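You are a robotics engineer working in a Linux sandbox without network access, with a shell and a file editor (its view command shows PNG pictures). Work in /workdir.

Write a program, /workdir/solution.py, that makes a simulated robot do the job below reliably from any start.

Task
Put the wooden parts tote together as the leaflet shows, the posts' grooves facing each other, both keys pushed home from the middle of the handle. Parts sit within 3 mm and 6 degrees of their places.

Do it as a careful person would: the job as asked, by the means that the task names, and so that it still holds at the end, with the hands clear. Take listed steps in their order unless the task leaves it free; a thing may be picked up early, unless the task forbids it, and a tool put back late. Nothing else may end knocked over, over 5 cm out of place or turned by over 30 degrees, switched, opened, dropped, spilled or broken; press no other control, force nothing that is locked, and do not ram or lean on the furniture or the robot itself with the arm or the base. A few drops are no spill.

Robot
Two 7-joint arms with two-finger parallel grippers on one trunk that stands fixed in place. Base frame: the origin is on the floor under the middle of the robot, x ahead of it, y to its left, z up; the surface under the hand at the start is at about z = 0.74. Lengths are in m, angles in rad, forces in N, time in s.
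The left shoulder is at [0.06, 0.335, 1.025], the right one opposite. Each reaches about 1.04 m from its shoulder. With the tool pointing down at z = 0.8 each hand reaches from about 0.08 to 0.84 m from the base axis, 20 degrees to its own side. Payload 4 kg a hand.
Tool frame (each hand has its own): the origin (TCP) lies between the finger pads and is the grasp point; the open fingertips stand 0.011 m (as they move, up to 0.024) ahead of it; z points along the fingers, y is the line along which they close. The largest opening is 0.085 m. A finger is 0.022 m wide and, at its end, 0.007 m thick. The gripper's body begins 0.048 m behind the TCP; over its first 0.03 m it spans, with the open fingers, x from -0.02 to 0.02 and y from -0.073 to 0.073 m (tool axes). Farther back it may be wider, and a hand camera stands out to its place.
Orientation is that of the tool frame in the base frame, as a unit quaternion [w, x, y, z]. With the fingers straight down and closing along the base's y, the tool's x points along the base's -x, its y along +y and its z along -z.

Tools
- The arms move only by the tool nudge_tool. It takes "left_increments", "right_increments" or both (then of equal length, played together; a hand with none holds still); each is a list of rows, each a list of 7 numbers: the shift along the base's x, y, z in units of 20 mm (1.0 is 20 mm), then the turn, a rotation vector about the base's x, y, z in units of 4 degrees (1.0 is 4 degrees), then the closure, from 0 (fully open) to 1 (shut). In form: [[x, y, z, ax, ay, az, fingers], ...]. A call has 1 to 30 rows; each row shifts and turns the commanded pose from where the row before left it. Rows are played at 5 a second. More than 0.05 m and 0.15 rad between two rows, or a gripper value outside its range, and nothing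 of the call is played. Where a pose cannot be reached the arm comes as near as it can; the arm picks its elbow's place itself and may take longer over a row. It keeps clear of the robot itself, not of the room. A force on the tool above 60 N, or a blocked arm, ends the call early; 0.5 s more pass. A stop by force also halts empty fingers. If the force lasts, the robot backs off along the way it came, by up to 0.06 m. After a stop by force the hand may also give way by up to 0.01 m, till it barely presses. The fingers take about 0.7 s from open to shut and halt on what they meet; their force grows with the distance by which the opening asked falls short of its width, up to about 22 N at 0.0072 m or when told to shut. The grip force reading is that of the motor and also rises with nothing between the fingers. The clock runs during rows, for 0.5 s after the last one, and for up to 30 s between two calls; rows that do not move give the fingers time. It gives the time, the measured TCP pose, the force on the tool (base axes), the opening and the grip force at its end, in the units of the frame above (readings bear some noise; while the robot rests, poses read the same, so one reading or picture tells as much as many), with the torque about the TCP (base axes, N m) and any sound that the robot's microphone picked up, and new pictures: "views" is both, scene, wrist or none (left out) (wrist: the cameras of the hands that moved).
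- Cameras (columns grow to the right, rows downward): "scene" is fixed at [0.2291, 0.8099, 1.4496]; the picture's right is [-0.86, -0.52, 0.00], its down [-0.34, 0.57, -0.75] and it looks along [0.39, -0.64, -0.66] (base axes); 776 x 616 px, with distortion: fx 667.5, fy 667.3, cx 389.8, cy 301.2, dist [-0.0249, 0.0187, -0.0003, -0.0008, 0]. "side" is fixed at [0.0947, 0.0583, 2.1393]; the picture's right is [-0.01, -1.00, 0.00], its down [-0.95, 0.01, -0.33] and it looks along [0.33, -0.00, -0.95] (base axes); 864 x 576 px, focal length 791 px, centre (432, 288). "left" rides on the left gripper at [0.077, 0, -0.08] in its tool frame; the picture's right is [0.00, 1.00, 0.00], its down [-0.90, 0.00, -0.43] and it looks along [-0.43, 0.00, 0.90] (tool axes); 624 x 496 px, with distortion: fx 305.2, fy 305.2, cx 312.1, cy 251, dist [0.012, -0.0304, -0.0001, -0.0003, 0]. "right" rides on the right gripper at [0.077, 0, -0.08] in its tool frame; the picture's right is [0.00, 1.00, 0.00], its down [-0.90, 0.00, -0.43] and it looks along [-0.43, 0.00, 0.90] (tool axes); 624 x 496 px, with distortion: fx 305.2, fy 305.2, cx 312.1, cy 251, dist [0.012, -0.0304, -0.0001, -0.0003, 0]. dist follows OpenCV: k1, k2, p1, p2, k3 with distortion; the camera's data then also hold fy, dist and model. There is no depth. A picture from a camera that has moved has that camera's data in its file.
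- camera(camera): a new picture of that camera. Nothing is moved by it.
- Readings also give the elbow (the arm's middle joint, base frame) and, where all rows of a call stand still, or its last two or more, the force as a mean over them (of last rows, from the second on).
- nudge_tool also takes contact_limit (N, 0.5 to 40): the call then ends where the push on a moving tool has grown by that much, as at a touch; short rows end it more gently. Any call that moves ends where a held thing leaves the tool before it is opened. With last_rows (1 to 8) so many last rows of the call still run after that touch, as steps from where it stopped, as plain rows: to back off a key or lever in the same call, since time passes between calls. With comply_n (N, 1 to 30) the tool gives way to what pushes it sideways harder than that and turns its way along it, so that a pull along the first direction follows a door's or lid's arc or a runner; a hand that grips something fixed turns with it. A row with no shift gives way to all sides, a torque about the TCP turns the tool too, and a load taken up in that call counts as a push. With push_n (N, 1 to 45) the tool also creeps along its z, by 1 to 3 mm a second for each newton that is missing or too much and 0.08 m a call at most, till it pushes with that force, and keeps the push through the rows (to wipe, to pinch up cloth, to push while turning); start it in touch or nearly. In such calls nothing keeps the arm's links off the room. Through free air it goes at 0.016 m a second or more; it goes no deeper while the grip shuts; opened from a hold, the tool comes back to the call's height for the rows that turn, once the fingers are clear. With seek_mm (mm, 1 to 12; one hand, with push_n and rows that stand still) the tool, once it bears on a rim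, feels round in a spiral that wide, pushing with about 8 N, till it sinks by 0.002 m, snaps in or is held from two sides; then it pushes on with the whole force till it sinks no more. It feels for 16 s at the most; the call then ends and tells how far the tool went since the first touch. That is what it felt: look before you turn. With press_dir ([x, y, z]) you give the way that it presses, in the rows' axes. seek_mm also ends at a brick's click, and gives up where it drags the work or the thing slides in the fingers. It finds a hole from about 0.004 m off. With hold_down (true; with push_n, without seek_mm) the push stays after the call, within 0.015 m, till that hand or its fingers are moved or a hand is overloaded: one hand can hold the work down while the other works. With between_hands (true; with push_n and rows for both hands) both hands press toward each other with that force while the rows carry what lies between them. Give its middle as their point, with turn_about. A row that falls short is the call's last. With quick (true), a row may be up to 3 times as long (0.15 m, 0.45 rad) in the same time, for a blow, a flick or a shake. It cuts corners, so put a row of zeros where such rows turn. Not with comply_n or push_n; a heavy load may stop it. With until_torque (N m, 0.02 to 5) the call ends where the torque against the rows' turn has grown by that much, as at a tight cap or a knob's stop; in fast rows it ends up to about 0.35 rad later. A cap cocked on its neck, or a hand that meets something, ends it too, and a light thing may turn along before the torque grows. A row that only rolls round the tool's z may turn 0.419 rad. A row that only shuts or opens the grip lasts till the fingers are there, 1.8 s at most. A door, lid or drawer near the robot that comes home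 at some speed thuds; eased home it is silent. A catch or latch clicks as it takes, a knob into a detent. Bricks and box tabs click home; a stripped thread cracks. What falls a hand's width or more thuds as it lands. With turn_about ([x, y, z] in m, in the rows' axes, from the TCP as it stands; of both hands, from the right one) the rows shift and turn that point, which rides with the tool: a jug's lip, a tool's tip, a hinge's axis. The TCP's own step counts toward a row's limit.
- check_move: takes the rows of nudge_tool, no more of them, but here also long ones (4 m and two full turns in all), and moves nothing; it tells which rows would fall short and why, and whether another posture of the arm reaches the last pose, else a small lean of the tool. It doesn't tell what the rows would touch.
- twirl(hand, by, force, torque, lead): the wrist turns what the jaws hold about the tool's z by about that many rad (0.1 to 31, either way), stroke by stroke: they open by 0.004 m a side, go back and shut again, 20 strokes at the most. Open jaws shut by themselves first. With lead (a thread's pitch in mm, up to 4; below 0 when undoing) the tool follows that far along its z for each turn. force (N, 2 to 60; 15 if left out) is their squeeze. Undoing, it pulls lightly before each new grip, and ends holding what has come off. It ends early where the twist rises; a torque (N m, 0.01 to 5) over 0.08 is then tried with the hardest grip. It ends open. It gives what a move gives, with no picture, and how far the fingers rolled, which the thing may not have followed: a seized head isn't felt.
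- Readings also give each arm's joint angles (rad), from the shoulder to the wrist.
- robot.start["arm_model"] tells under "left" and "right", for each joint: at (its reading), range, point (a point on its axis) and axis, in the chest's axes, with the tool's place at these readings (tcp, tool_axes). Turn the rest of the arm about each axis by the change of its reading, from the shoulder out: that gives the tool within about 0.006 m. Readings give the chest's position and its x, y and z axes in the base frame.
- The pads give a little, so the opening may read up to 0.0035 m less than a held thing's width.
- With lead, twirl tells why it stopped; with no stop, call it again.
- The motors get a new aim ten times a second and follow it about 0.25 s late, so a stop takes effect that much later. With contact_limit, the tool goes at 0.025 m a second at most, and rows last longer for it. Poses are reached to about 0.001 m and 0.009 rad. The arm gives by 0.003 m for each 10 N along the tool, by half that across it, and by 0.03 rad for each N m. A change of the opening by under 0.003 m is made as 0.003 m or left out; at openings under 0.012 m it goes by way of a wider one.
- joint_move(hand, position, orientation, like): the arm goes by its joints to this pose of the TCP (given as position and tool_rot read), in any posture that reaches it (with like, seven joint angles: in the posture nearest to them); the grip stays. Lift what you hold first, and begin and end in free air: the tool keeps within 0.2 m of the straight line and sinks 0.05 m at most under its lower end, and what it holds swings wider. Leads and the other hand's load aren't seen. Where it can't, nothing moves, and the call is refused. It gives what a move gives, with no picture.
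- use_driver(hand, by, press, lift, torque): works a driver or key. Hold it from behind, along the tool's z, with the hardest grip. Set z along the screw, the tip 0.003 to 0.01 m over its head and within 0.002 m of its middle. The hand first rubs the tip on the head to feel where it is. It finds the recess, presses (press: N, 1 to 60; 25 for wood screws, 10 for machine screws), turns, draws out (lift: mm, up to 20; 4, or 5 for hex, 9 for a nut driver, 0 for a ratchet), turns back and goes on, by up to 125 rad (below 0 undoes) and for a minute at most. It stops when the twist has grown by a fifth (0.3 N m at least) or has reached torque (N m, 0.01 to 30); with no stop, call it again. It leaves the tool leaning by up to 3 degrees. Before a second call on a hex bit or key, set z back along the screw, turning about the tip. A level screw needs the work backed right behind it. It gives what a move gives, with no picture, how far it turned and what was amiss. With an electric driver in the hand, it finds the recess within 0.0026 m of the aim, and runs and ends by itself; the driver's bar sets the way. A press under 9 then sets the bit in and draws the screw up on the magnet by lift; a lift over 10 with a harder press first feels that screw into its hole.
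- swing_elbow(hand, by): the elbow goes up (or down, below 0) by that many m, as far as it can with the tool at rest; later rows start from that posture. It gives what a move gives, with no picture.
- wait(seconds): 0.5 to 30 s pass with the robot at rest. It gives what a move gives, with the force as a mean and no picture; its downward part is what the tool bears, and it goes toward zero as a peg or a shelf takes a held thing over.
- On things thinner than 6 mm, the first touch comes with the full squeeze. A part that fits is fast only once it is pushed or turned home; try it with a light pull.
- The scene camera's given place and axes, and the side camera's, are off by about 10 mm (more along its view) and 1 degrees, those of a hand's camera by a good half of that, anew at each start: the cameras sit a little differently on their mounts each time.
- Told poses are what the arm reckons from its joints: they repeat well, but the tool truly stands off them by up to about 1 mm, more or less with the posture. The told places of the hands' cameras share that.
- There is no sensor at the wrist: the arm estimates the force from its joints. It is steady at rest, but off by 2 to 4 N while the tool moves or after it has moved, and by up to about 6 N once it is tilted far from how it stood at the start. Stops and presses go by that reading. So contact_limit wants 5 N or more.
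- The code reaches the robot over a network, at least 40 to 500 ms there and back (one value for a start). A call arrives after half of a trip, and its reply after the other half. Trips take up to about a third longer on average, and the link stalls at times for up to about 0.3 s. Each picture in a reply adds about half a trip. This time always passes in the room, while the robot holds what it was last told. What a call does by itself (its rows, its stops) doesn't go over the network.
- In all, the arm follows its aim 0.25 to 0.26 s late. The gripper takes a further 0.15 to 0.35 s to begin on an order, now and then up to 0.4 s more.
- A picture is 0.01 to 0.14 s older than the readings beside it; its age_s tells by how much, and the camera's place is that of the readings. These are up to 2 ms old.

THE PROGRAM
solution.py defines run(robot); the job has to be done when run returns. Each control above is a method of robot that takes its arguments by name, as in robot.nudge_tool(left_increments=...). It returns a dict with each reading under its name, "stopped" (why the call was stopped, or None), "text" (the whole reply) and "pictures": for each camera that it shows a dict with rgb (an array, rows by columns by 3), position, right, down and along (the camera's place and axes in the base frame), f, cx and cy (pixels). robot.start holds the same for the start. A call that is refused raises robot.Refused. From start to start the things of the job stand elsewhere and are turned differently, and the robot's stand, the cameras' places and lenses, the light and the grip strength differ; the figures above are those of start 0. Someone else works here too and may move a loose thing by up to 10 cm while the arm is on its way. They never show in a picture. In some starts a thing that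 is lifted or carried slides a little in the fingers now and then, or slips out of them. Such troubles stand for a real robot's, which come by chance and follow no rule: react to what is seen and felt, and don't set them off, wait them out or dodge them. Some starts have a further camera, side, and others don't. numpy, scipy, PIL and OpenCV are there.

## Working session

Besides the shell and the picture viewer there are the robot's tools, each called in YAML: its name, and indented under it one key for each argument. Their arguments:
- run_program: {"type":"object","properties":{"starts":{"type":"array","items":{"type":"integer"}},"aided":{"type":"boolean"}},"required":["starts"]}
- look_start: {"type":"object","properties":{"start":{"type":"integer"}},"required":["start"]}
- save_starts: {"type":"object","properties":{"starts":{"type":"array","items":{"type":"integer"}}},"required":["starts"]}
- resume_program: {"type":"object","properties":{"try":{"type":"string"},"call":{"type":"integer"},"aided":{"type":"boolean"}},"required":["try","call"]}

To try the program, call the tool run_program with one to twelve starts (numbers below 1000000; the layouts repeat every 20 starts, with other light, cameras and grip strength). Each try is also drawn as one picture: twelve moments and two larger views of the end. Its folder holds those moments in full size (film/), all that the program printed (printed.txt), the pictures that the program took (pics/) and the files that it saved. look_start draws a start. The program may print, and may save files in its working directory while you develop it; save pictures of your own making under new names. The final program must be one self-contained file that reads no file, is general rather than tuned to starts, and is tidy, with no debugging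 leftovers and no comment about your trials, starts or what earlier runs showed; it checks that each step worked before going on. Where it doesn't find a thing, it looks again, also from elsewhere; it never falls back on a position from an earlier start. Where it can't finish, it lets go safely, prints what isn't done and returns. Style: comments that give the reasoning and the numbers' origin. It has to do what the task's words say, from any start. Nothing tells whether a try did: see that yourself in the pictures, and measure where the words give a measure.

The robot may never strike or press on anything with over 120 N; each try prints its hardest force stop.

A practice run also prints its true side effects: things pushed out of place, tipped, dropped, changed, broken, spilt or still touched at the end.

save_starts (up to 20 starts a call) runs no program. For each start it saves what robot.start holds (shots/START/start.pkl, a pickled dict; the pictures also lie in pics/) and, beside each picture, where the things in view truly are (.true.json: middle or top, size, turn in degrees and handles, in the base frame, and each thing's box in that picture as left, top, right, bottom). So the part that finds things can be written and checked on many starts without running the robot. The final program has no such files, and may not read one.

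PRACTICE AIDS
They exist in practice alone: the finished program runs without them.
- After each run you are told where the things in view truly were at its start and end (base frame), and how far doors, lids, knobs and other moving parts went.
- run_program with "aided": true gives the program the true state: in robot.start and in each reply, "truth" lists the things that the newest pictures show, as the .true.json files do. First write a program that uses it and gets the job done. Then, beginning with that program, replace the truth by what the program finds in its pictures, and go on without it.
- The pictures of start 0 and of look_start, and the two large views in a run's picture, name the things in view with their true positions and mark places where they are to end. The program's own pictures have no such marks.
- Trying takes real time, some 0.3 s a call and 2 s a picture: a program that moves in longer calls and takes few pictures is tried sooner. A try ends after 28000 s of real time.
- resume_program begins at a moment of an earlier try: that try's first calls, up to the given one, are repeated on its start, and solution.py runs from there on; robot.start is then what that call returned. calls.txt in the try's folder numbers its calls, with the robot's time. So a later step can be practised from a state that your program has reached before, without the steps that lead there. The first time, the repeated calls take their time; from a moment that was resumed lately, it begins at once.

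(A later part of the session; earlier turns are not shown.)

```bash
cd /workdir && wc -l src/*.py && cat src/40_cell.py
```

```text
   219 src/00_geometry.py
   153 src/10_kit.py
   322 src/20_vision.py
   173 src/25_loose.py
   266 src/30_arm.py
   345 src/40_cell.py
   714 src/50_job.py
  2192 total


# ---------------------------------------------------------------- the robot at the board

RACK_PLAY = (0.5, 1, 0.1, 0.1, 0.4, 0.4)      # how loosely a rack holds a part
BASE_PLAY = (0.7, 0.7, 0, 0, 0, 0.3)          # the stops leave the base 1 mm each way
ROUTE_MARGIN = 15                             # the arm cuts corners a little, and lags behind its aim
TRUNK = join(box(0, 0, 380, 1000, 600, 930), box(0, 0, 240, 240, 930, 1700))     # with room to spare
EASEL_PLAY = (10, 25, 0, 0, 0, 4)             # the easel stands loose behind the board
# Where a loose part may lie: from the table's front edge to the leaflet's top, and on top of the tote at most.
TABLE_SPAN = np.array([(-222, -640, -20), (320, 640, 190)])
# From 380 mm a hand's camera takes in some 700 x 450 mm.
SWEEP = [(-50, -330, 0), (0, 0, 0), (-50, 330, 0), (150, -250, 0), (150, 250, 0), (-50, -520, 0), (-50, 520, 0)]


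class Cell:
    """The two hands and all that is known of the things on the board."""

    def __init__(self, robot):
        self.robot = robot
        self.hands = [Hand(name, self) for name in ('left', 'right')]
        self.kit = Link(SAME)
        self.base = Thing(BASE, self.kit, Link(SAME, BASE_PLAY))
        self.parts = [Thing(kind, self.kit, Link(shift(x, y, z), RACK_PLAY)) for kind, x, y, z, _ in RACKED]
        self.lost = []      # the kind of each part that is yet to be looked for, and where it last was
        self.easel = Thing(EASEL, self.kit, Link(shift(165, 0, -BOARD)))
        self.board = [Thing(kind, self.kit) for kind in (GREEN_MAT, RIM, FIXTURES, SURROUNDINGS)] + [self.base, self.easel]

    @property
    def things(self):
        return self.board + self.parts

    def other(self, hand):
        return self.hands[hand is self.hands[0]]

    def call(self, control, **arguments):
        """Uses one of the robot's controls and takes in its readings.  Returns why it stopped, or None."""
        try:
            reply = getattr(self.robot, control)(**arguments)
        except self.robot.Refused as refusal:
            raise Trouble(f'{control} was refused: {refusal}') from refusal
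        for hand in self.hands:
            hand.read(reply)
        return reply['stopped']

    def check_loads(self):
        for hand in self.hands:
            if hand.load and hand.gap < hand.width - PAD_GIVE:
                part, hand.load = hand.load, None
                self.lose(part)
                raise Trouble(f'the {part.kind.name} slipped out of the fingers')

    def lose(self, part):
        """Forgets a part's pose, all but the neighbourhood."""
        self.parts.remove(part)
        self.lost.append((part.kind, carry(inv(self.kit.pose) @ part.pose, middle_of(part.kind))))
        if part.seat:
            part.seat.part = part.seat.started = None

    def blockers(self):
        """The hands as they hide things from the cameras, a little too large to be on the safe side."""
        return join(*(hand.shape for hand in self.hands)).grown(2)

    def shoot(self, hand):
        hand.picture = self.robot.camera(camera=hand.name)['pictures'][hand.name]
        return View(hand.picture, self.blockers(), hand.link, hand.mount)

    def look(self, *hands):
        """New views.  An arm's reading is off by up to 4 px, differently in each posture, so each view is first
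        lined up with all that it shows; otherwise a loose part's model would take up the error."""
        views = [self.shoot(hand) for hand in hands]
        for view in views:
            fit([view], self.things, (7, 5, 4, 2), links=view.links[:1])
        return views

    # ---- getting about

    def obstacles(self, *left_out):
        """All that stands still: the robot's trunk, and the things that no hand holds."""
        held = [hand.load for hand in self.hands]
        return join(TRUNK, *(thing.solid for thing in self.things if thing not in left_out and thing not in held))

    def other_arm(self, hand):
        """The other arm, with room for the distance that the robot itself keeps between its arms."""
        other = self.other(hand)
        return join(other.body().grown(15), *([other.load.solid] if other.load else []))

    def in_hand(self, hand, gap=None):
        shape = hand_shape(round(hand.gap if gap is None else gap))
        return join(shape, hand.load.solid.at(inv(hand.link.pose))) if hand.load else shape

    @staticmethod
    def is_clear(hand, shape, tools, obstacles, margin, arm_margin=10):
        """Whether a shape on the tool keeps a margin (one for all poses, or one each), and the arm its own."""
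        margins = np.broadcast_to(margin, len(tools))
        # A coarse pass, from the path's middle outward, finds most collisions early.
        order = sorted(range(len(tools)), key=lambda k: (k % 6 > 0, abs(2 * k - len(tools))))
        return (hand.arm_clearance(tools, obstacles) >= arm_margin
                and all(clearance(shape, tools[k], obstacles, margins[k]) >= margins[k] for k in order))

    def route(self, hand, shape, start, goal, obstacles, roll, insist=False):
        """A clear path, or None.  Straight above its ends it may be as tight as the ends themselves are."""
        tight = [clearance(shape, end, obstacles, ROUTE_MARGIN + 2) - 2 for end in (start, goal)]
        arm_margin = min(10, hand.arm_clearance([start, goal], obstacles) - 5)

        def margin(tool):
            return max(min(ROUTE_MARGIN, *(least + 0.2 * norm((tool - end)[:2, 3]) + 20 * norm((tool - end)[:3, :3])
                                           for least, end in zip(tight, (start, goal)))), 0.2)

        def free(path):
            if not hand.can_follow(path, *((roll, 3) if path[0] is start else (hand.posture(path[0]).roll, 0))):
                return False
            tools = [tool for a, b in zip(path, path[1:]) for tool in line(a, b, 15, 4)]
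            return self.is_clear(hand, shape, tools, obstacles, [margin(tool) for tool in tools], arm_margin)

        path = next(filter(free, routes(hand, start, goal)), None) or insist and grown_route(hand, start, goal, free)
        return path[1:] if path else None

    def travel(self, hand, goal, gap=None, onward=()):
        """Takes a hand to a pose through free air.  If the other arm stands in the way, or where the
        hand is to go afterwards, that one is parked first."""
        if gap is not None and abs(gap - hand.gap) > 3:
            hand.set_gap(gap)
        hand.raise_elbow()
        shape, path = self.in_hand(hand), None
        if self.is_clear(hand, shape, [goal, *onward], self.other_arm(hand), ROUTE_MARGIN):
            path = self.way_to(hand, goal)
        if not path:
            self.park(self.other(hand))
            path = self.way_to(hand, goal, True)
        self.follow(hand, path)

    def way_to(self, hand, goal, insist=False):
        obstacles = join(self.obstacles(), self.other_arm(hand))
        return self.route(hand, self.in_hand(hand), hand.tool, goal, obstacles, hand.roll_now(), insist)

    @staticmethod
    def lifted(shape, tool, obstacles):
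        """The first pose straight above a tool pose at which a shape on it is out of any rack or joint."""
        above = [shift(z=height) @ tool for height in range(0, 121, 6)]
        return next((pose for pose in above if clearance(shape, pose, obstacles, 4) >= 4), above[-1])

    def rise(self, hand):
        tool = self.lifted(self.in_hand(hand), hand.tool, self.obstacles())
        if hand.play(line(hand.tool, tool, 4), contact_limit=20):
            raise Trouble(f'the {hand.name} hand is caught')

    def follow(self, hand, path):
        if not path:
            raise Trouble(f'the {hand.name} hand has no clear way')
        hand.link.slack, hand.goal = np.zeros(6), path[-1]
        for leg in hand.legs(path):
            stopped = hand.move(*leg) if leg[-1] is path[-1] else hand.play(leg)
            if stopped:
                raise Trouble(stopped)
            hand.raise_elbow()
            length, degrees = apart(hand.tool, leg[-1])
            if (length > 4 or degrees > 2) and (hand.move(leg[-1]) or apart(hand.tool, leg[-1])[0] > 6):
                raise Trouble(f'the {hand.name} hand fell short')

    def parking(self, hand):
        """Over the board's end on the hand's own side, well above the tallest part, the camera outward."""
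        side = np.sign(hand.shoulder[1])
        return frame((510, self.kit.pose[1, 3] + 420 * side, TABLE_Z + 330), -X * side, -Z)

    def park(self, hand):
        if apart(hand.tool, self.parking(hand))[0] > 10:
            hand.raise_elbow()
            self.follow(hand, self.way_to(hand, self.parking(hand), True))

    def vantages(self, hand, target, distances, elevations, margin=18, keep_free=()):
        """Tool poses, the easiest first, that are in reach, keep clear, and have the camera on a point.
        The point comes 8 degrees above the picture's middle, away from the fingers."""
        tools, bearings = [], []
        for bearing, elevation, distance, roll in itertools.product(range(0, 360, 30), elevations, distances, range(0, 360, 90)):
            out = carry(turn(Z, bearing) @ turn(Y, -elevation), X)
            camera = frame(target + distance * out, carry(turn(Z, bearing), X), -out) @ turn(Z, roll) @ turn(X, -8)
            tools.append(camera @ inv(hand.mount.pose))
            bearings.append((bearing, elevation))
        strains = hand.strain(np.array(tools))
        obstacles = join(self.obstacles(), self.other_arm(hand), *keep_free)
        served = set()
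        for k in np.argsort(strains + 0.002 * norm(np.array(tools)[:, :3, 3] - target, axis=1), kind='stable'):
            if strains[k] < 1.2 and bearings[k] not in served and self.is_clear(
                    hand, self.in_hand(hand), [tools[k]], obstacles, margin):
                served.add(bearings[k])
                yield tools[k]

    def try_travel(self, hand, goals):
        """Goes to the first of the poses that has a clear way with the other arm where it is."""
        hand.raise_elbow()
        for goal, insist in [(goal, False) for goal in goals[:6]] + [(goal, True) for goal in goals[:1]]:
            path = self.way_to(hand, goal, insist)
            if path:
                self.follow(hand, path)
                return True
        return False

    # ---- the first look

    def rough_board(self):
        """The board to about 20 mm, from the cameras' stated places; the hands' are the better ones."""
        for attempt in range(2):
            found = []
            for name in ('left', 'right', 'scene'):
                picture = self.robot.camera(camera=name)['pictures'][name] if attempt else self.robot.start['pictures'][name]
                eye = frame(1000 * np.array(picture['position']), picture['down'], picture['along'])
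                found.append(find_board(View(picture, None, Link(eye)), range(-40, 41, 2)))
            # A third of the mat, or 70000 mm2, leaves no doubt.
            pose, area = next((f for f in found if f[1] > 70000), max(found, key=lambda f: f[1]))
            if area > 30000:
                return pose
            for hand in self.hands:
                hand.move(shift(z=100) @ hand.tool)
        raise Trouble('the board was not found')

    def survey(self):
        """Finds the board, and where each camera truly sits on its hand, from views that differ
        as much as may be in their turn; then which way the posts' grooves face."""
        self.kit.set(self.rough_board())
        for hand in self.hands:
            hand.raise_elbow()
        views = []
        for hand in self.hands:
            self.park(self.other(hand))
            side, taken = np.sign(hand.shoulder[1]), []
            for spot in ((-100, 270 * side, 40), (-40, 150 * side, 20), (-100, 270 * side, 40), (0, 60 * side, 20)):
                goals = list(self.vantages(hand, carry(self.kit.pose, spot), (270, 330), (50, 70), 45))
                goals.sort(key=lambda goal: -min([apart(goal, tool)[1] for tool in taken] + [90])
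                           + 20 * hand.strain(goal) + 0.1 * apart(goal, hand.tool)[1])
                if self.try_travel(hand, goals):
                    taken.append(hand.tool)
                    views.append(self.shoot(hand))
        self.calibrate(views)
        for post in self.parts:
            if post.kind is POST:
                read_grooves(views, self.things, post)
        self.find_leaflet()

    def find_leaflet(self):
        """The hands work close in front of it, and its print is not to be mistaken for parts."""
        self.easel.portraits = views = self.look_round(carry(self.easel.pose, (25, 0, 60)), 420, 2)
        card, link = Thing(CARD, *self.easel.links), self.easel.links[-1]
        moves = [(x, y, 0, 0, 0, np.radians(yaw)) for x in range(-20, 21, 2) for y in range(-24, 25, 2) for yaw in np.arange(-7, 7.1, 0.5)]
        start, results = link.home, []
        for y in range(-160, 161, 40):
            link.set(start @ shift(y=y), EASEL_PLAY)
            link.slack = vote(views, self.things + [card], card, moves)[0]
            results.append((fit(views, self.things + [card], (6, 4, 3, 2), only=card)[card].found, link.pose))
        link.set(max(results, key=lambda result: result[0])[1])
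        #DEV log('leaflet', link.home[:2, 3].round(1), np.degrees(untwist(link.home)[5]).round(1), round(borne_out(views, self.things + [card], card), 2))

    def calibrate(self, views):
        # First each view is let loose to find the kit by itself; then the arms' readings are believed again,
        # and what is left over is the cameras' mounts and the kit's place.
        steady = [thing for thing in self.things if thing.kind is not POST]
        for view in views:
            seen, _ = find_board(view, np.degrees(untwist(self.kit.pose)[5]) + np.arange(-4, 5))
            arm = view.links[0]
            arm.set(arm.home, (30, 30, 30, 3, 3, 3))
            arm.slack = untwist(inv(arm.home) @ self.kit.pose @ inv(seen) @ arm.home)
            fit([view], self.things, (10, 8, 6, 4, 3, 2), links=[arm])
        good = []
        for view in views:
            found, expected = np.sum([support(marks_in([view], self.things), self.things)[t] for t in steady], 0)
            #DEV log('view', round(found), round(expected), view.links[0].slack.round(3))
            if found > 0.6 * expected and found > 100:
                good.append(view)
                view.links[0].play = Link(SAME, ARM_PLAY).play
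        if any(sum(view.links[1] is hand.mount for view in good) < 2 for hand in self.hands):
            raise Trouble('the cameras could not be calibrated on the kit')
        self.kit.set(self.kit.pose, (30, 30, 1, 0.05, 0.05, 3))
        fit(good, self.things, (3, 3, 3, 2, 2, 1.5))
        views[:] = good
        #DEV log('kit', untwist(self.kit.pose).round(3), *[(h.name, h.mount.slack[:3].round(2), np.degrees(h.mount.slack[3:]).round(2)) for h in self.hands])
        #DEV log('arm slack', np.array([np.r_[v.links[0].slack[:3], np.degrees(v.links[0].slack[3:])] for v in good]).round(2))
        for link in [self.kit] + [hand.mount for hand in self.hands]:
            link.set(link.pose)
        for hand in self.hands:
            hand.link.slack = np.zeros(6)

    # ---- finding what lies loose

    def look_round(self, point, size, count):
        """Views of a place on the board from directions as different as may be, for things up to a size."""
        ways, views = [], []
        distances, elevations = ((150, 190), (35, 50, 70)) if size < 50 else ((0.5 * size + 170, 0.5 * size + 220), (45, 70))
        for hand in sorted(self.hands, key=lambda hand: (bool(hand.load), norm(hand.shoulder - point))):
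            if len(views) < count and not hand.load:
                self.park(self.other(hand))
                if hand.gap < WIDEST - 3:
                    hand.set_gap(WIDEST)
                goals = list(self.vantages(hand, point, distances, elevations, 25 if size < 50 else 60))
                solid = self.obstacles()

                def way(goal):
                    return unit(carry(goal, CAMERA[:3, 3]) - point)

                def merit(goal):
                    novelty = min([np.degrees(norm(way(goal) - other)) for other in ways] + [60])
                    hidden = solid.distance(point + np.outer(np.arange(25, 150, 3), way(goal)), 1).min() < 1
                    return novelty - 60 * hidden - 20 * (hand.strain(goal) + hand.dislike(goal)) - 0.1 * apart(goal, hand.tool)[1]
                while len(views) < count and self.try_travel(hand, sorted(goals, key=merit, reverse=True)):
                    ways.append(way(hand.tool))
                    views += self.look(hand)
        return views

    def patches(self, kind, views):
        """Points on the table where the views show something of a kind's colour and about its size."""
        usual = norm(skin(kind)[1], axis=1).sum() / 4     # a body's mean outline is a quarter of its surface
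        found = [(point, area / usual) for view in views for point, area in Sight(view, self.things).blobs(kind.colour)]
        low, high = TABLE_SPAN
        return [(point, share) for point, share in found
                if 0.12 < share < 4 and all(low < carry(inv(self.kit.pose), point)) and all(carry(inv(self.kit.pose), point) < high)]

    def audit(self, views):
        """Gives up the poses of the parts that some views ought to show plainly, and don't."""
        for thing, (found, expected) in support(marks_in(views, self.things), self.things).items():
            #DEV if thing in self.parts and expected > 60 and found < 0.55 * expected: log('   audit', thing.kind.name, round(found), round(expected))
            if thing in self.parts and expected > 100 and found < 0.3 * expected:
                self.lose(thing)

    def search(self, kind, spots):
        """Looks for a part around some spots on the board, first from one side and then from three.  Each
        patch that could be the part gets a close look.  Returns the part, or None."""
        size = np.ptp(kind.shape.corners, axis=(0, 1)).max()
        checked = []
        for count, spot in itertools.product((1, 3), carry(self.kit.pose, spots)):
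            patches = self.patches(kind, self.look_round(spot, 400, count))
            patches.sort(key=lambda patch: abs(np.log(patch[1])) + norm(patch[0] - spot) / 300)
            #DEV log('  patches', kind.name, [(*(p - self.kit.pose[:3, 3]).round().tolist(), round(float(a), 2)) for p, a in patches])
            for point, _ in patches[:3]:
                if sum(norm(point - other) < 20 + size / 4 for other in checked) < min(count, 2):
                    checked.append(point)
                    views = self.look_round(point, size, 4)
                    again = [p for p, _ in self.patches(kind, views) if norm(p - point) < 15 + size / 3]
                    part = again and locate(kind, views, self.things, np.median(again, axis=0), self.kit)
                    if part:
                        part.own.set(part.own.pose, LOOSE_PLAY)
                        #DEV log('FOUND', kind.name, carry(part.own.pose, middle_of(kind)).round(1), 'up', part.pose[2, :3].round(2), 'heading', round(angle_about(Z, X, part.pose[:3, 1] * (1, 1, 0))))
                        #DEV truth('found')
                        self.parts.append(part)
                        self.audit(views)
                        return part
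        return None
```

```bash
cd /workdir && cat src/20_vision.py
```

```text
# ---------------------------------------------------------------- seeing
# A colour is judged by its tint, (log R/G, log B/G), which shade hardly changes.  These are
# the kit's tints under a neutral light, in the order PALE, WALNUT, BLUE, MAT, UNKNOWN.

TINTS = np.array([[0.09, -0.21], [0.26, -0.26], [-0.49, 0.27], [-0.32, -0.09], [0, 0]])
MARK_ERROR = 0.6      # px; neighbouring marks err alike, so each counts as no better than this


def tint_of(rgb):
    logs = np.log(rgb + 10.)
    return logs[..., ::2] - logs[..., 1:2]


def sample(image, pixels, how=cv2.INTER_LINEAR):
    """The image's values at an n x m array of pixels."""
    return cv2.remap(image, np.float32(pixels), None, how, borderMode=cv2.BORDER_REPLICATE)


def cast(shape, rays):
    """Where rays (x, y, 1) from the origin first meet a shape: depth, block (-1: none), normal."""
    z = shape.corners[..., 2]
    flat = shape.corners[..., :2] / np.maximum(z, 1)[..., None]
    straddles = (z.min(1) < 1)[:, None]
    low, high = np.where(straddles, -9, flat.min(1)), np.where(straddles, 9, flat.max(1))
    near = np.tile(z.max(1) > 1, (len(rays), 1))
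    for k in range(2):
        near &= (rays[:, k, None] > low[:, k]) & (rays[:, k, None] < high[:, k])
    i, j = np.nonzero(near)
    faces = shape.faces[j]
    rate = np.einsum('nfk,nk->nf', faces[..., :3], rays[i]) + 1e-12
    crossing = -faces[..., 3] / rate
    entries = np.where(rate < 0, crossing, 0)
    enter = entries.max(1)
    hits = np.flatnonzero((enter > 0) & (enter < np.where(rate > 0, crossing, np.inf).min(1)))
    hits = hits[np.argsort(enter[hits])]
    met, first = np.unique(i[hits], return_index=True)
    hits = hits[first]
    depth, block, normal = np.full(len(rays), 1e6), np.full(len(rays), -1), np.zeros((len(rays), 3))
    depth[met], block[met], normal[met] = enter[hits], j[hits], faces[hits, entries[hits].argmax(1), :3]
    return depth, block, normal


class View:
    """A picture, the chain of links that places its camera, and the hands' shapes at that moment."""

    def __init__(self, picture, hands, *links):
        self.picture, self.hands, self.links = picture, hands, links
        self.size = np.array(picture['rgb'].shape[1::-1])
        self.focal = np.array([picture['f'], picture.get('fy', picture['f'])])
        self.centre = np.array([picture['cx'], picture['cy']])
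        self.lens = np.array(picture.get('dist', np.zeros(5)), float)

    @property
    def pose(self):
        return chained(self.links)

    def rgb(self):
        return cv2.GaussianBlur(np.float32(self.picture['rgb']), (0, 0), 0.6)

    def colours(self):
        """Which of the kit's colours each pixel has.  The mat serves to take out the light's cast."""
        rgb = cv2.GaussianBlur(self.rgb, (0, 0), 0.6)
        tint = tint_of(rgb)
        on_mat = norm(tint - TINTS[MAT], axis=2) < 0.12
        if on_mat.mean() > 0.02:
            tint -= np.median(tint[on_mat], axis=0) - TINTS[MAT]
        red, blue = tint[..., 0], tint[..., 1]
        # Pale wood turns yellow-brown in the shade, but never as red as walnut.
        walnut = (red > 0.1) & (red < 0.5) & (red + 0.5 * blue > 0.06) & (blue > -0.45)
        pale = (red > 0) & (blue < -0.11) | (rgb[..., 0] > 245)
        return np.select([(red < -0.2) & (blue > 0.12), (red < -0.14) & (blue < 0.04), walnut, pale],
                         [BLUE, MAT, WALNUT, PALE], UNKNOWN)

    def project(self, points):
        """Pixels of points in the camera's frame.  The lens model only holds inside the
        picture, so it is cut off at the corners' radius."""
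        x, y = np.moveaxis(points[..., :2] / np.maximum(points[..., 2:], 1), -1, 0)
        k1, k2, p1, p2, k3 = self.lens
        r = np.minimum(x * x + y * y, 2)
        gain = 1 + r * (k1 + r * (k2 + r * k3))
        return np.stack([x * gain + 2 * p1 * x * y + p2 * (r + 2 * x * x),
                         y * gain + 2 * p2 * x * y + p1 * (r + 2 * y * y)], -1) * self.focal + self.centre

    def rays(self, pixels):
        rays = np.c_[(pixels - self.centre) / self.focal, np.ones(len(pixels))]
        for _ in range(4):
            rays[:, :2] += (pixels - self.project(rays)) / self.focal
        return rays

    def on_plane(self, pixels, z):
        """Where the pixels' rays meet a level plane."""
        rays = self.rays(pixels) @ self.pose[:3, :3].T
        return self.pose[:3, 3] + rays * ((z - self.pose[2, 3]) / np.minimum(rays[:, 2:], -1e-3))

    def shows(self, pixels, margin=4):
        return ((pixels > margin) & (pixels < self.size - 1 - margin)).all(-1)

    def scene(self, things):
        """All solids in the camera's frame, and each block's owner: a thing's number, the next
        number for the hands, and, in a last entry that stands for no block, -1."""
        shapes = [thing.solid for thing in things] + [self.hands]
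        owners = np.repeat(np.arange(len(shapes)), [len(shape.faces) for shape in shapes])
        return join(*shapes).at(inv(self.pose)), np.r_[owners, -1]


def leverage(links, points, pull, columns):
    """How far points that ride on a chain move along `pull` per unit of each free link's slack."""
    slopes, pivot = np.zeros((len(points), 6 * len(columns))), SAME
    for link in links:
        pivot = pivot @ link.pose
        if link in columns:
            slopes[:, columns[link]] = np.c_[pull @ pivot[:3, :3], np.cross(points - pivot[:3, 3], pull) @ pivot[:3, :3]]
    return slopes


def unknowns(links):
    """For the links that have play: their columns in the equations, and how firmly each unknown is held."""
    links = [link for link in dict.fromkeys(links) if link.play.any()]
    columns = {link: slice(6 * k, 6 * k + 6) for k, link in enumerate(links)}
    return columns, np.concatenate([np.maximum(link.play, 1e-6) ** -2 for link in links])


class Marks:
    """Points, about 5 px apart, along those edges of the things (or of one of them) that a view should show."""

    def __init__(self, view, things, only=None):
        self.view, self.things = view, things
        scene, owners = view.scene(things)
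        edge_owner = np.repeat(np.arange(len(things)), [len(thing.kind.shape.edges) for thing in things])
        start, span = scene.edges[:, 0], scene.edges[:, 1] - scene.edges[:, 0]
        nearest = np.maximum(norm(start + span / 2, axis=1) - norm(span, axis=1) / 3, 60)
        across = norm(np.cross(span, unit(start + span / 2)), axis=1)
        counts = np.clip(across * view.focal[0] / nearest / 5, 1, 80).astype(int)
        if only:
            counts[edge_owner != things.index(only)] = 0
        edge = np.repeat(np.arange(len(counts)), counts)
        share = (np.arange(len(edge)) - np.repeat(np.cumsum(counts) - counts, counts) + 0.5) / counts[edge]
        points = start[edge] + span[edge] * share[:, None]
        keep = np.flatnonzero((points[:, 2] > 20) & view.shows(view.project(points)))
        keep = keep[cast(scene, points[keep] / points[keep, 2:])[0] > points[keep, 2] - 0.3]
        edge, share = edge[keep], share[keep]
        self.owner = edge_owner[edge]
        ends = np.concatenate([thing.kind.shape.edges for thing in things])[edge]
        self.local = ends[:, 0] + (ends[:, 1] - ends[:, 0]) * share[:, None]
        self.direction = unit(ends[:, 1] - ends[:, 0])
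        self.locate()

        # What lies to either side says how plain the edge will be, and which way its tint changes.
        colours = np.array([thing.kind.colour for thing in things] + [UNKNOWN, UNKNOWN])
        (depth0, block0, face0), (depth1, block1, face1) = (
            cast(scene, view.rays(self.pixels + 0.7 * side * self.normals)) for side in (-1, 1))
        colour0, colour1 = colours[owners[block0]], colours[owners[block1]]
        self.step = unit(TINTS[colour1] - TINTS[colour0]) * ((colour0 != UNKNOWN) & (colour1 != UNKNOWN))[:, None]
        self.weight = np.select([colour0 != colour1, (face0 * face1).sum(1) < 0.9, abs(depth0 - depth1) > 4],
                                [1, 0.6, 0.3], 0)

        # Edges less than 3 px apart run together in the picture; only the plainest is to be trusted.
        i, j = cKDTree(self.pixels).query_pairs(5, output_type='ndarray').T
        gap = abs(((self.pixels[i] - self.pixels[j]) * self.normals[i]).sum(1))
        rivals = (abs((self.normals[i] * self.normals[j]).sum(1)) > 0.9) & (gap > 0.4) & (gap < 3)
        i, j = np.r_[i[rivals], j[rivals]], np.r_[j[rivals], i[rivals]]
        self.weight[i[self.weight[j] >= self.weight[i]]] *= 0.15

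    def locate(self):
        """Brings the marks' points (in the camera's frame), pixels and normals up to date."""
        to_camera = inv(self.view.pose)
        poses = np.array([to_camera @ thing.pose for thing in self.things])[self.owner]
        self.points = np.einsum('nij,nj->ni', poses[:, :3, :3], self.local) + poses[:, :3, 3]
        self.pixels = self.view.project(self.points)
        ahead = self.view.project(self.points + 0.1 * np.einsum('nij,nj->ni', poses[:, :3, :3], self.direction))
        self.normals = unit(ahead - self.pixels)[:, ::-1] * (-1, 1)

    def slopes(self, columns):
        """How many pixels each mark moves along its normal per unit of each unknown."""
        eye = self.view.pose
        pull = np.stack([((self.view.project(self.points + 0.01 * axis) - self.pixels) * self.normals).sum(1)
                         for axis in (X, Y, Z)], 1)
        pull, points = 100 * pull @ eye[:3, :3].T, carry(eye, self.points)
        slopes = -leverage(self.view.links, points, pull, columns)
        for k in np.unique(self.owner):
            rows = self.owner == k
            slopes[rows] += leverage(self.things[k].links, points[rows], pull[rows], columns)
        return slopes

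    def profiles(self, reach):
        """Along each mark's normal, every half pixel: the offset, the picture's slope, and its
        contrast where the slope has a peak.  A tint that changes the wrong way (a shadow, say) counts less."""
        steps = np.arange(-reach - 2, reach + 2.01, 0.5)
        spots = self.pixels[:, None] + steps[:, None] * self.normals[:, None]
        aside = 1.5 * self.normals[:, None, ::-1] * (-1, 1)
        rgb = sum(sample(self.view.rgb, spots + s * aside, cv2.INTER_CUBIC) for s in (-1, 0, 1)).clip(0) / 3
        slope = norm(rgb[:, 4:-2] - rgb[:, 2:-4], axis=2)
        contrast = slope / (rgb[:, 3:-3].mean(2) + 40)
        tints = tint_of(rgb)
        agrees = ((tints[:, 6:] - tints[:, :-6]) * self.step[:, None]).sum(2)
        contrast *= np.where(self.step.any(1)[:, None], np.clip(0.3 + agrees / 0.1, 0.15, 1), 1)
        contrast[:, 1:-1] *= (slope[:, 1:-1] >= slope[:, :-2]) & (slope[:, 1:-1] > slope[:, 2:])
        contrast[:, [0, -1]] = 0
        return steps[3:-3], slope, contrast

    def measure(self, reach):
        """For each mark, how far along its normal the picture's edge lies, and how plain it is."""
        steps, slope, contrast = self.profiles(reach)
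        rows = np.arange(len(slope))
        best = (np.sqrt(contrast) * np.exp(-(steps / reach) ** 2))[:, 1:-1].argmax(1) + 1
        before, at, after = (slope[rows, best + k] for k in (-1, 0, 1))
        offset = steps[best] + 0.25 * np.clip((before - after) / np.minimum(before - 2 * at + after, -1e-6), -1, 1)
        return offset, plainness(contrast[rows, best])

    def found(self):
        """For each mark, how surely the picture has an edge within a pixel of it."""
        self.locate()
        offset, plain = self.measure(1.5)
        return np.minimum(2 * plain, 1) * (abs(offset) < 1)


def plainness(contrast):
    """From 0 to 1.  The cameras' grain alone gives contrasts of up to about 0.03."""
    return np.clip((contrast - 0.03) / 0.1, 0, 1)


def marks_in(views, things, only=None):
    return [marks for marks in (Marks(view, things, only) for view in views) if len(marks.owner)]


Support = namedtuple('Support', 'found expected')


def support(all_marks, things):
    """For each thing, the weight of its marks that have an edge under them, and that of all."""
    tally = np.zeros((len(things), 2))
    for marks in all_marks:
        np.add.at(tally, marks.owner, np.c_[marks.found() * marks.weight, marks.weight])
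    return {thing: Support(*row) for thing, row in zip(things, tally)}


def borne_out(views, things, thing):
    """The share of a thing's edges that the views show.  A long part that has slid lengthwise still has
    most of its edges in place, so those across its length must show too."""
    marks = marks_in(views, things, thing)
    if not marks:
        return 0
    found, weight, across = map(np.concatenate, zip(*((m.found(), m.weight, abs(m.direction[:, 1]) < 0.5) for m in marks)))
    #DEV log('   borne out', round(found @ weight), round(weight.sum()), 'across', round(found @ (weight * across)), round(weight @ across), level=2)
    return min(found @ weight / (weight.sum() + 1), (found @ (weight * across) + 3) / (0.8 * weight @ across + 3))


def fit(views, things, reaches=(4, 3, 2, 1.5), only=None, links=None):
    """Sets the links' slack so that the things' edges fall on the pictures', looking for each within a
    shrinking reach (px).  All links with play take part, unless one thing or some links are named.
    Returns the support."""
    #DEV record_fit(views, things, reaches, only)
    columns, firmness = unknowns(links or ([only.own] if only else [link for item in (*views, *things) for link in item.links]))
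    for k, reach in enumerate(reaches):
        if k % 2 == 0:
            all_marks = marks_in(views, things, only)
        if not all_marks:
            break
        rows = []
        for marks in all_marks:
            marks.locate()
            rows.append((*marks.measure(reach), marks.weight, marks.slopes(columns)))
        offset, plain, weight, slopes = map(np.concatenate, zip(*rows))
        slack = np.concatenate([link.slack for link in columns])
        change = np.zeros(len(slack))
        for _ in range(4):
            trust = plain * weight / MARK_ERROR ** 2 / (1 + ((offset - slopes @ change) / (reach / 3)) ** 2)
            change = np.linalg.solve(slopes.T @ (slopes * trust[:, None]) + np.diag(firmness),
                                     slopes.T @ (trust * offset) - firmness * slack)
        for link, own in columns.items():
            link.slack = link.slack + change[own]
    return support(all_marks, things)


def vote(views, things, thing, moves):
    """Which of many moves of a thing's own link (rows of six numbers) lays the most of its marks on
    edges.  This reaches much farther than a fit.  Returns the move and its gain over staying.  Each mm
    costs half a mark, lest a long thing be moved along its length for nothing."""
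    reach = 45
    columns, _ = unknowns([thing.own])
    moves = np.r_[np.zeros((1, 6)), moves]
    score = -0.5 * norm(moves[:, :3], axis=1)
    for marks in marks_in(views, things, thing):
        steps, _, contrast = marks.profiles(reach)
        merit = np.float32(plainness(contrast) * marks.weight[:, None])
        merit = cv2.GaussianBlur(cv2.dilate(merit, np.ones((1, 5))), (5, 1), 1)
        spot = np.rint(np.float32(2 * marks.slopes(columns)) @ np.float32(moves.T)).astype(int) + len(steps) // 2
        score += np.take_along_axis(merit, spot.clip(0, len(steps) - 1), 1).sum(0)
    return moves[score.argmax()], score.max() - score[0]


@functools.cache
def bare_mat():
    """The board from above, 4 mm to a pixel and the kit's origin in the middle: 1 where the mat is bare."""
    image = np.zeros((256, 256), np.float32)
    covers = [FIXTURES.shape, BASE.shape] + [kind.shape.at(shift(x, y, z)) for kind, x, y, z, _ in RACKED]
    for shape, value in [(GREEN_MAT.shape, 1)] + [(shape, 0) for shape in covers]:
        for corners in shape.corners:
            cv2.fillConvexPoly(image, cv2.convexHull(np.int32(np.rint(corners[:, :2] / 4 + 127.5))), value)
    return cv2.GaussianBlur(image, (0, 0), 1.2)


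def find_board(view, yaws):
    """The kit's pose by one view, and the area of green (mm2) that bears it out.  Whatever is green
    lies on the mat's own plane, so the green pixels are laid on that plane and the bare mat
    is slid over them."""
    z, corner, size = TABLE_Z + BOARD, np.array([-350, -1100]), (460, 550)
    ground = np.stack(np.meshgrid(*(4. * np.arange(n) for n in size), [z]), -1)[:, :, 0] + (*corner, 0)
    points = carry(inv(view.pose), ground)
    pixels = view.project(points)
    green = sample(np.float32(view.colours == MAT), pixels) * (view.shows(pixels) & (points[..., 2] > 0))
    best = 0, SAME
    for yaw in yaws:
        pattern = cv2.warpAffine(bare_mat(), cv2.getRotationMatrix2D((127.5, 127.5), -yaw, 1), (256, 256))
        _, area, _, place = cv2.minMaxLoc(cv2.matchTemplate(np.float32(green), pattern, cv2.TM_CCORR))
        if 16 * area > best[0]:
            best = 16 * area, shift(*(corner + 4 * (np.array(place) + 127.5)), z) @ turn(Z, yaw)
    return best[::-1]
```

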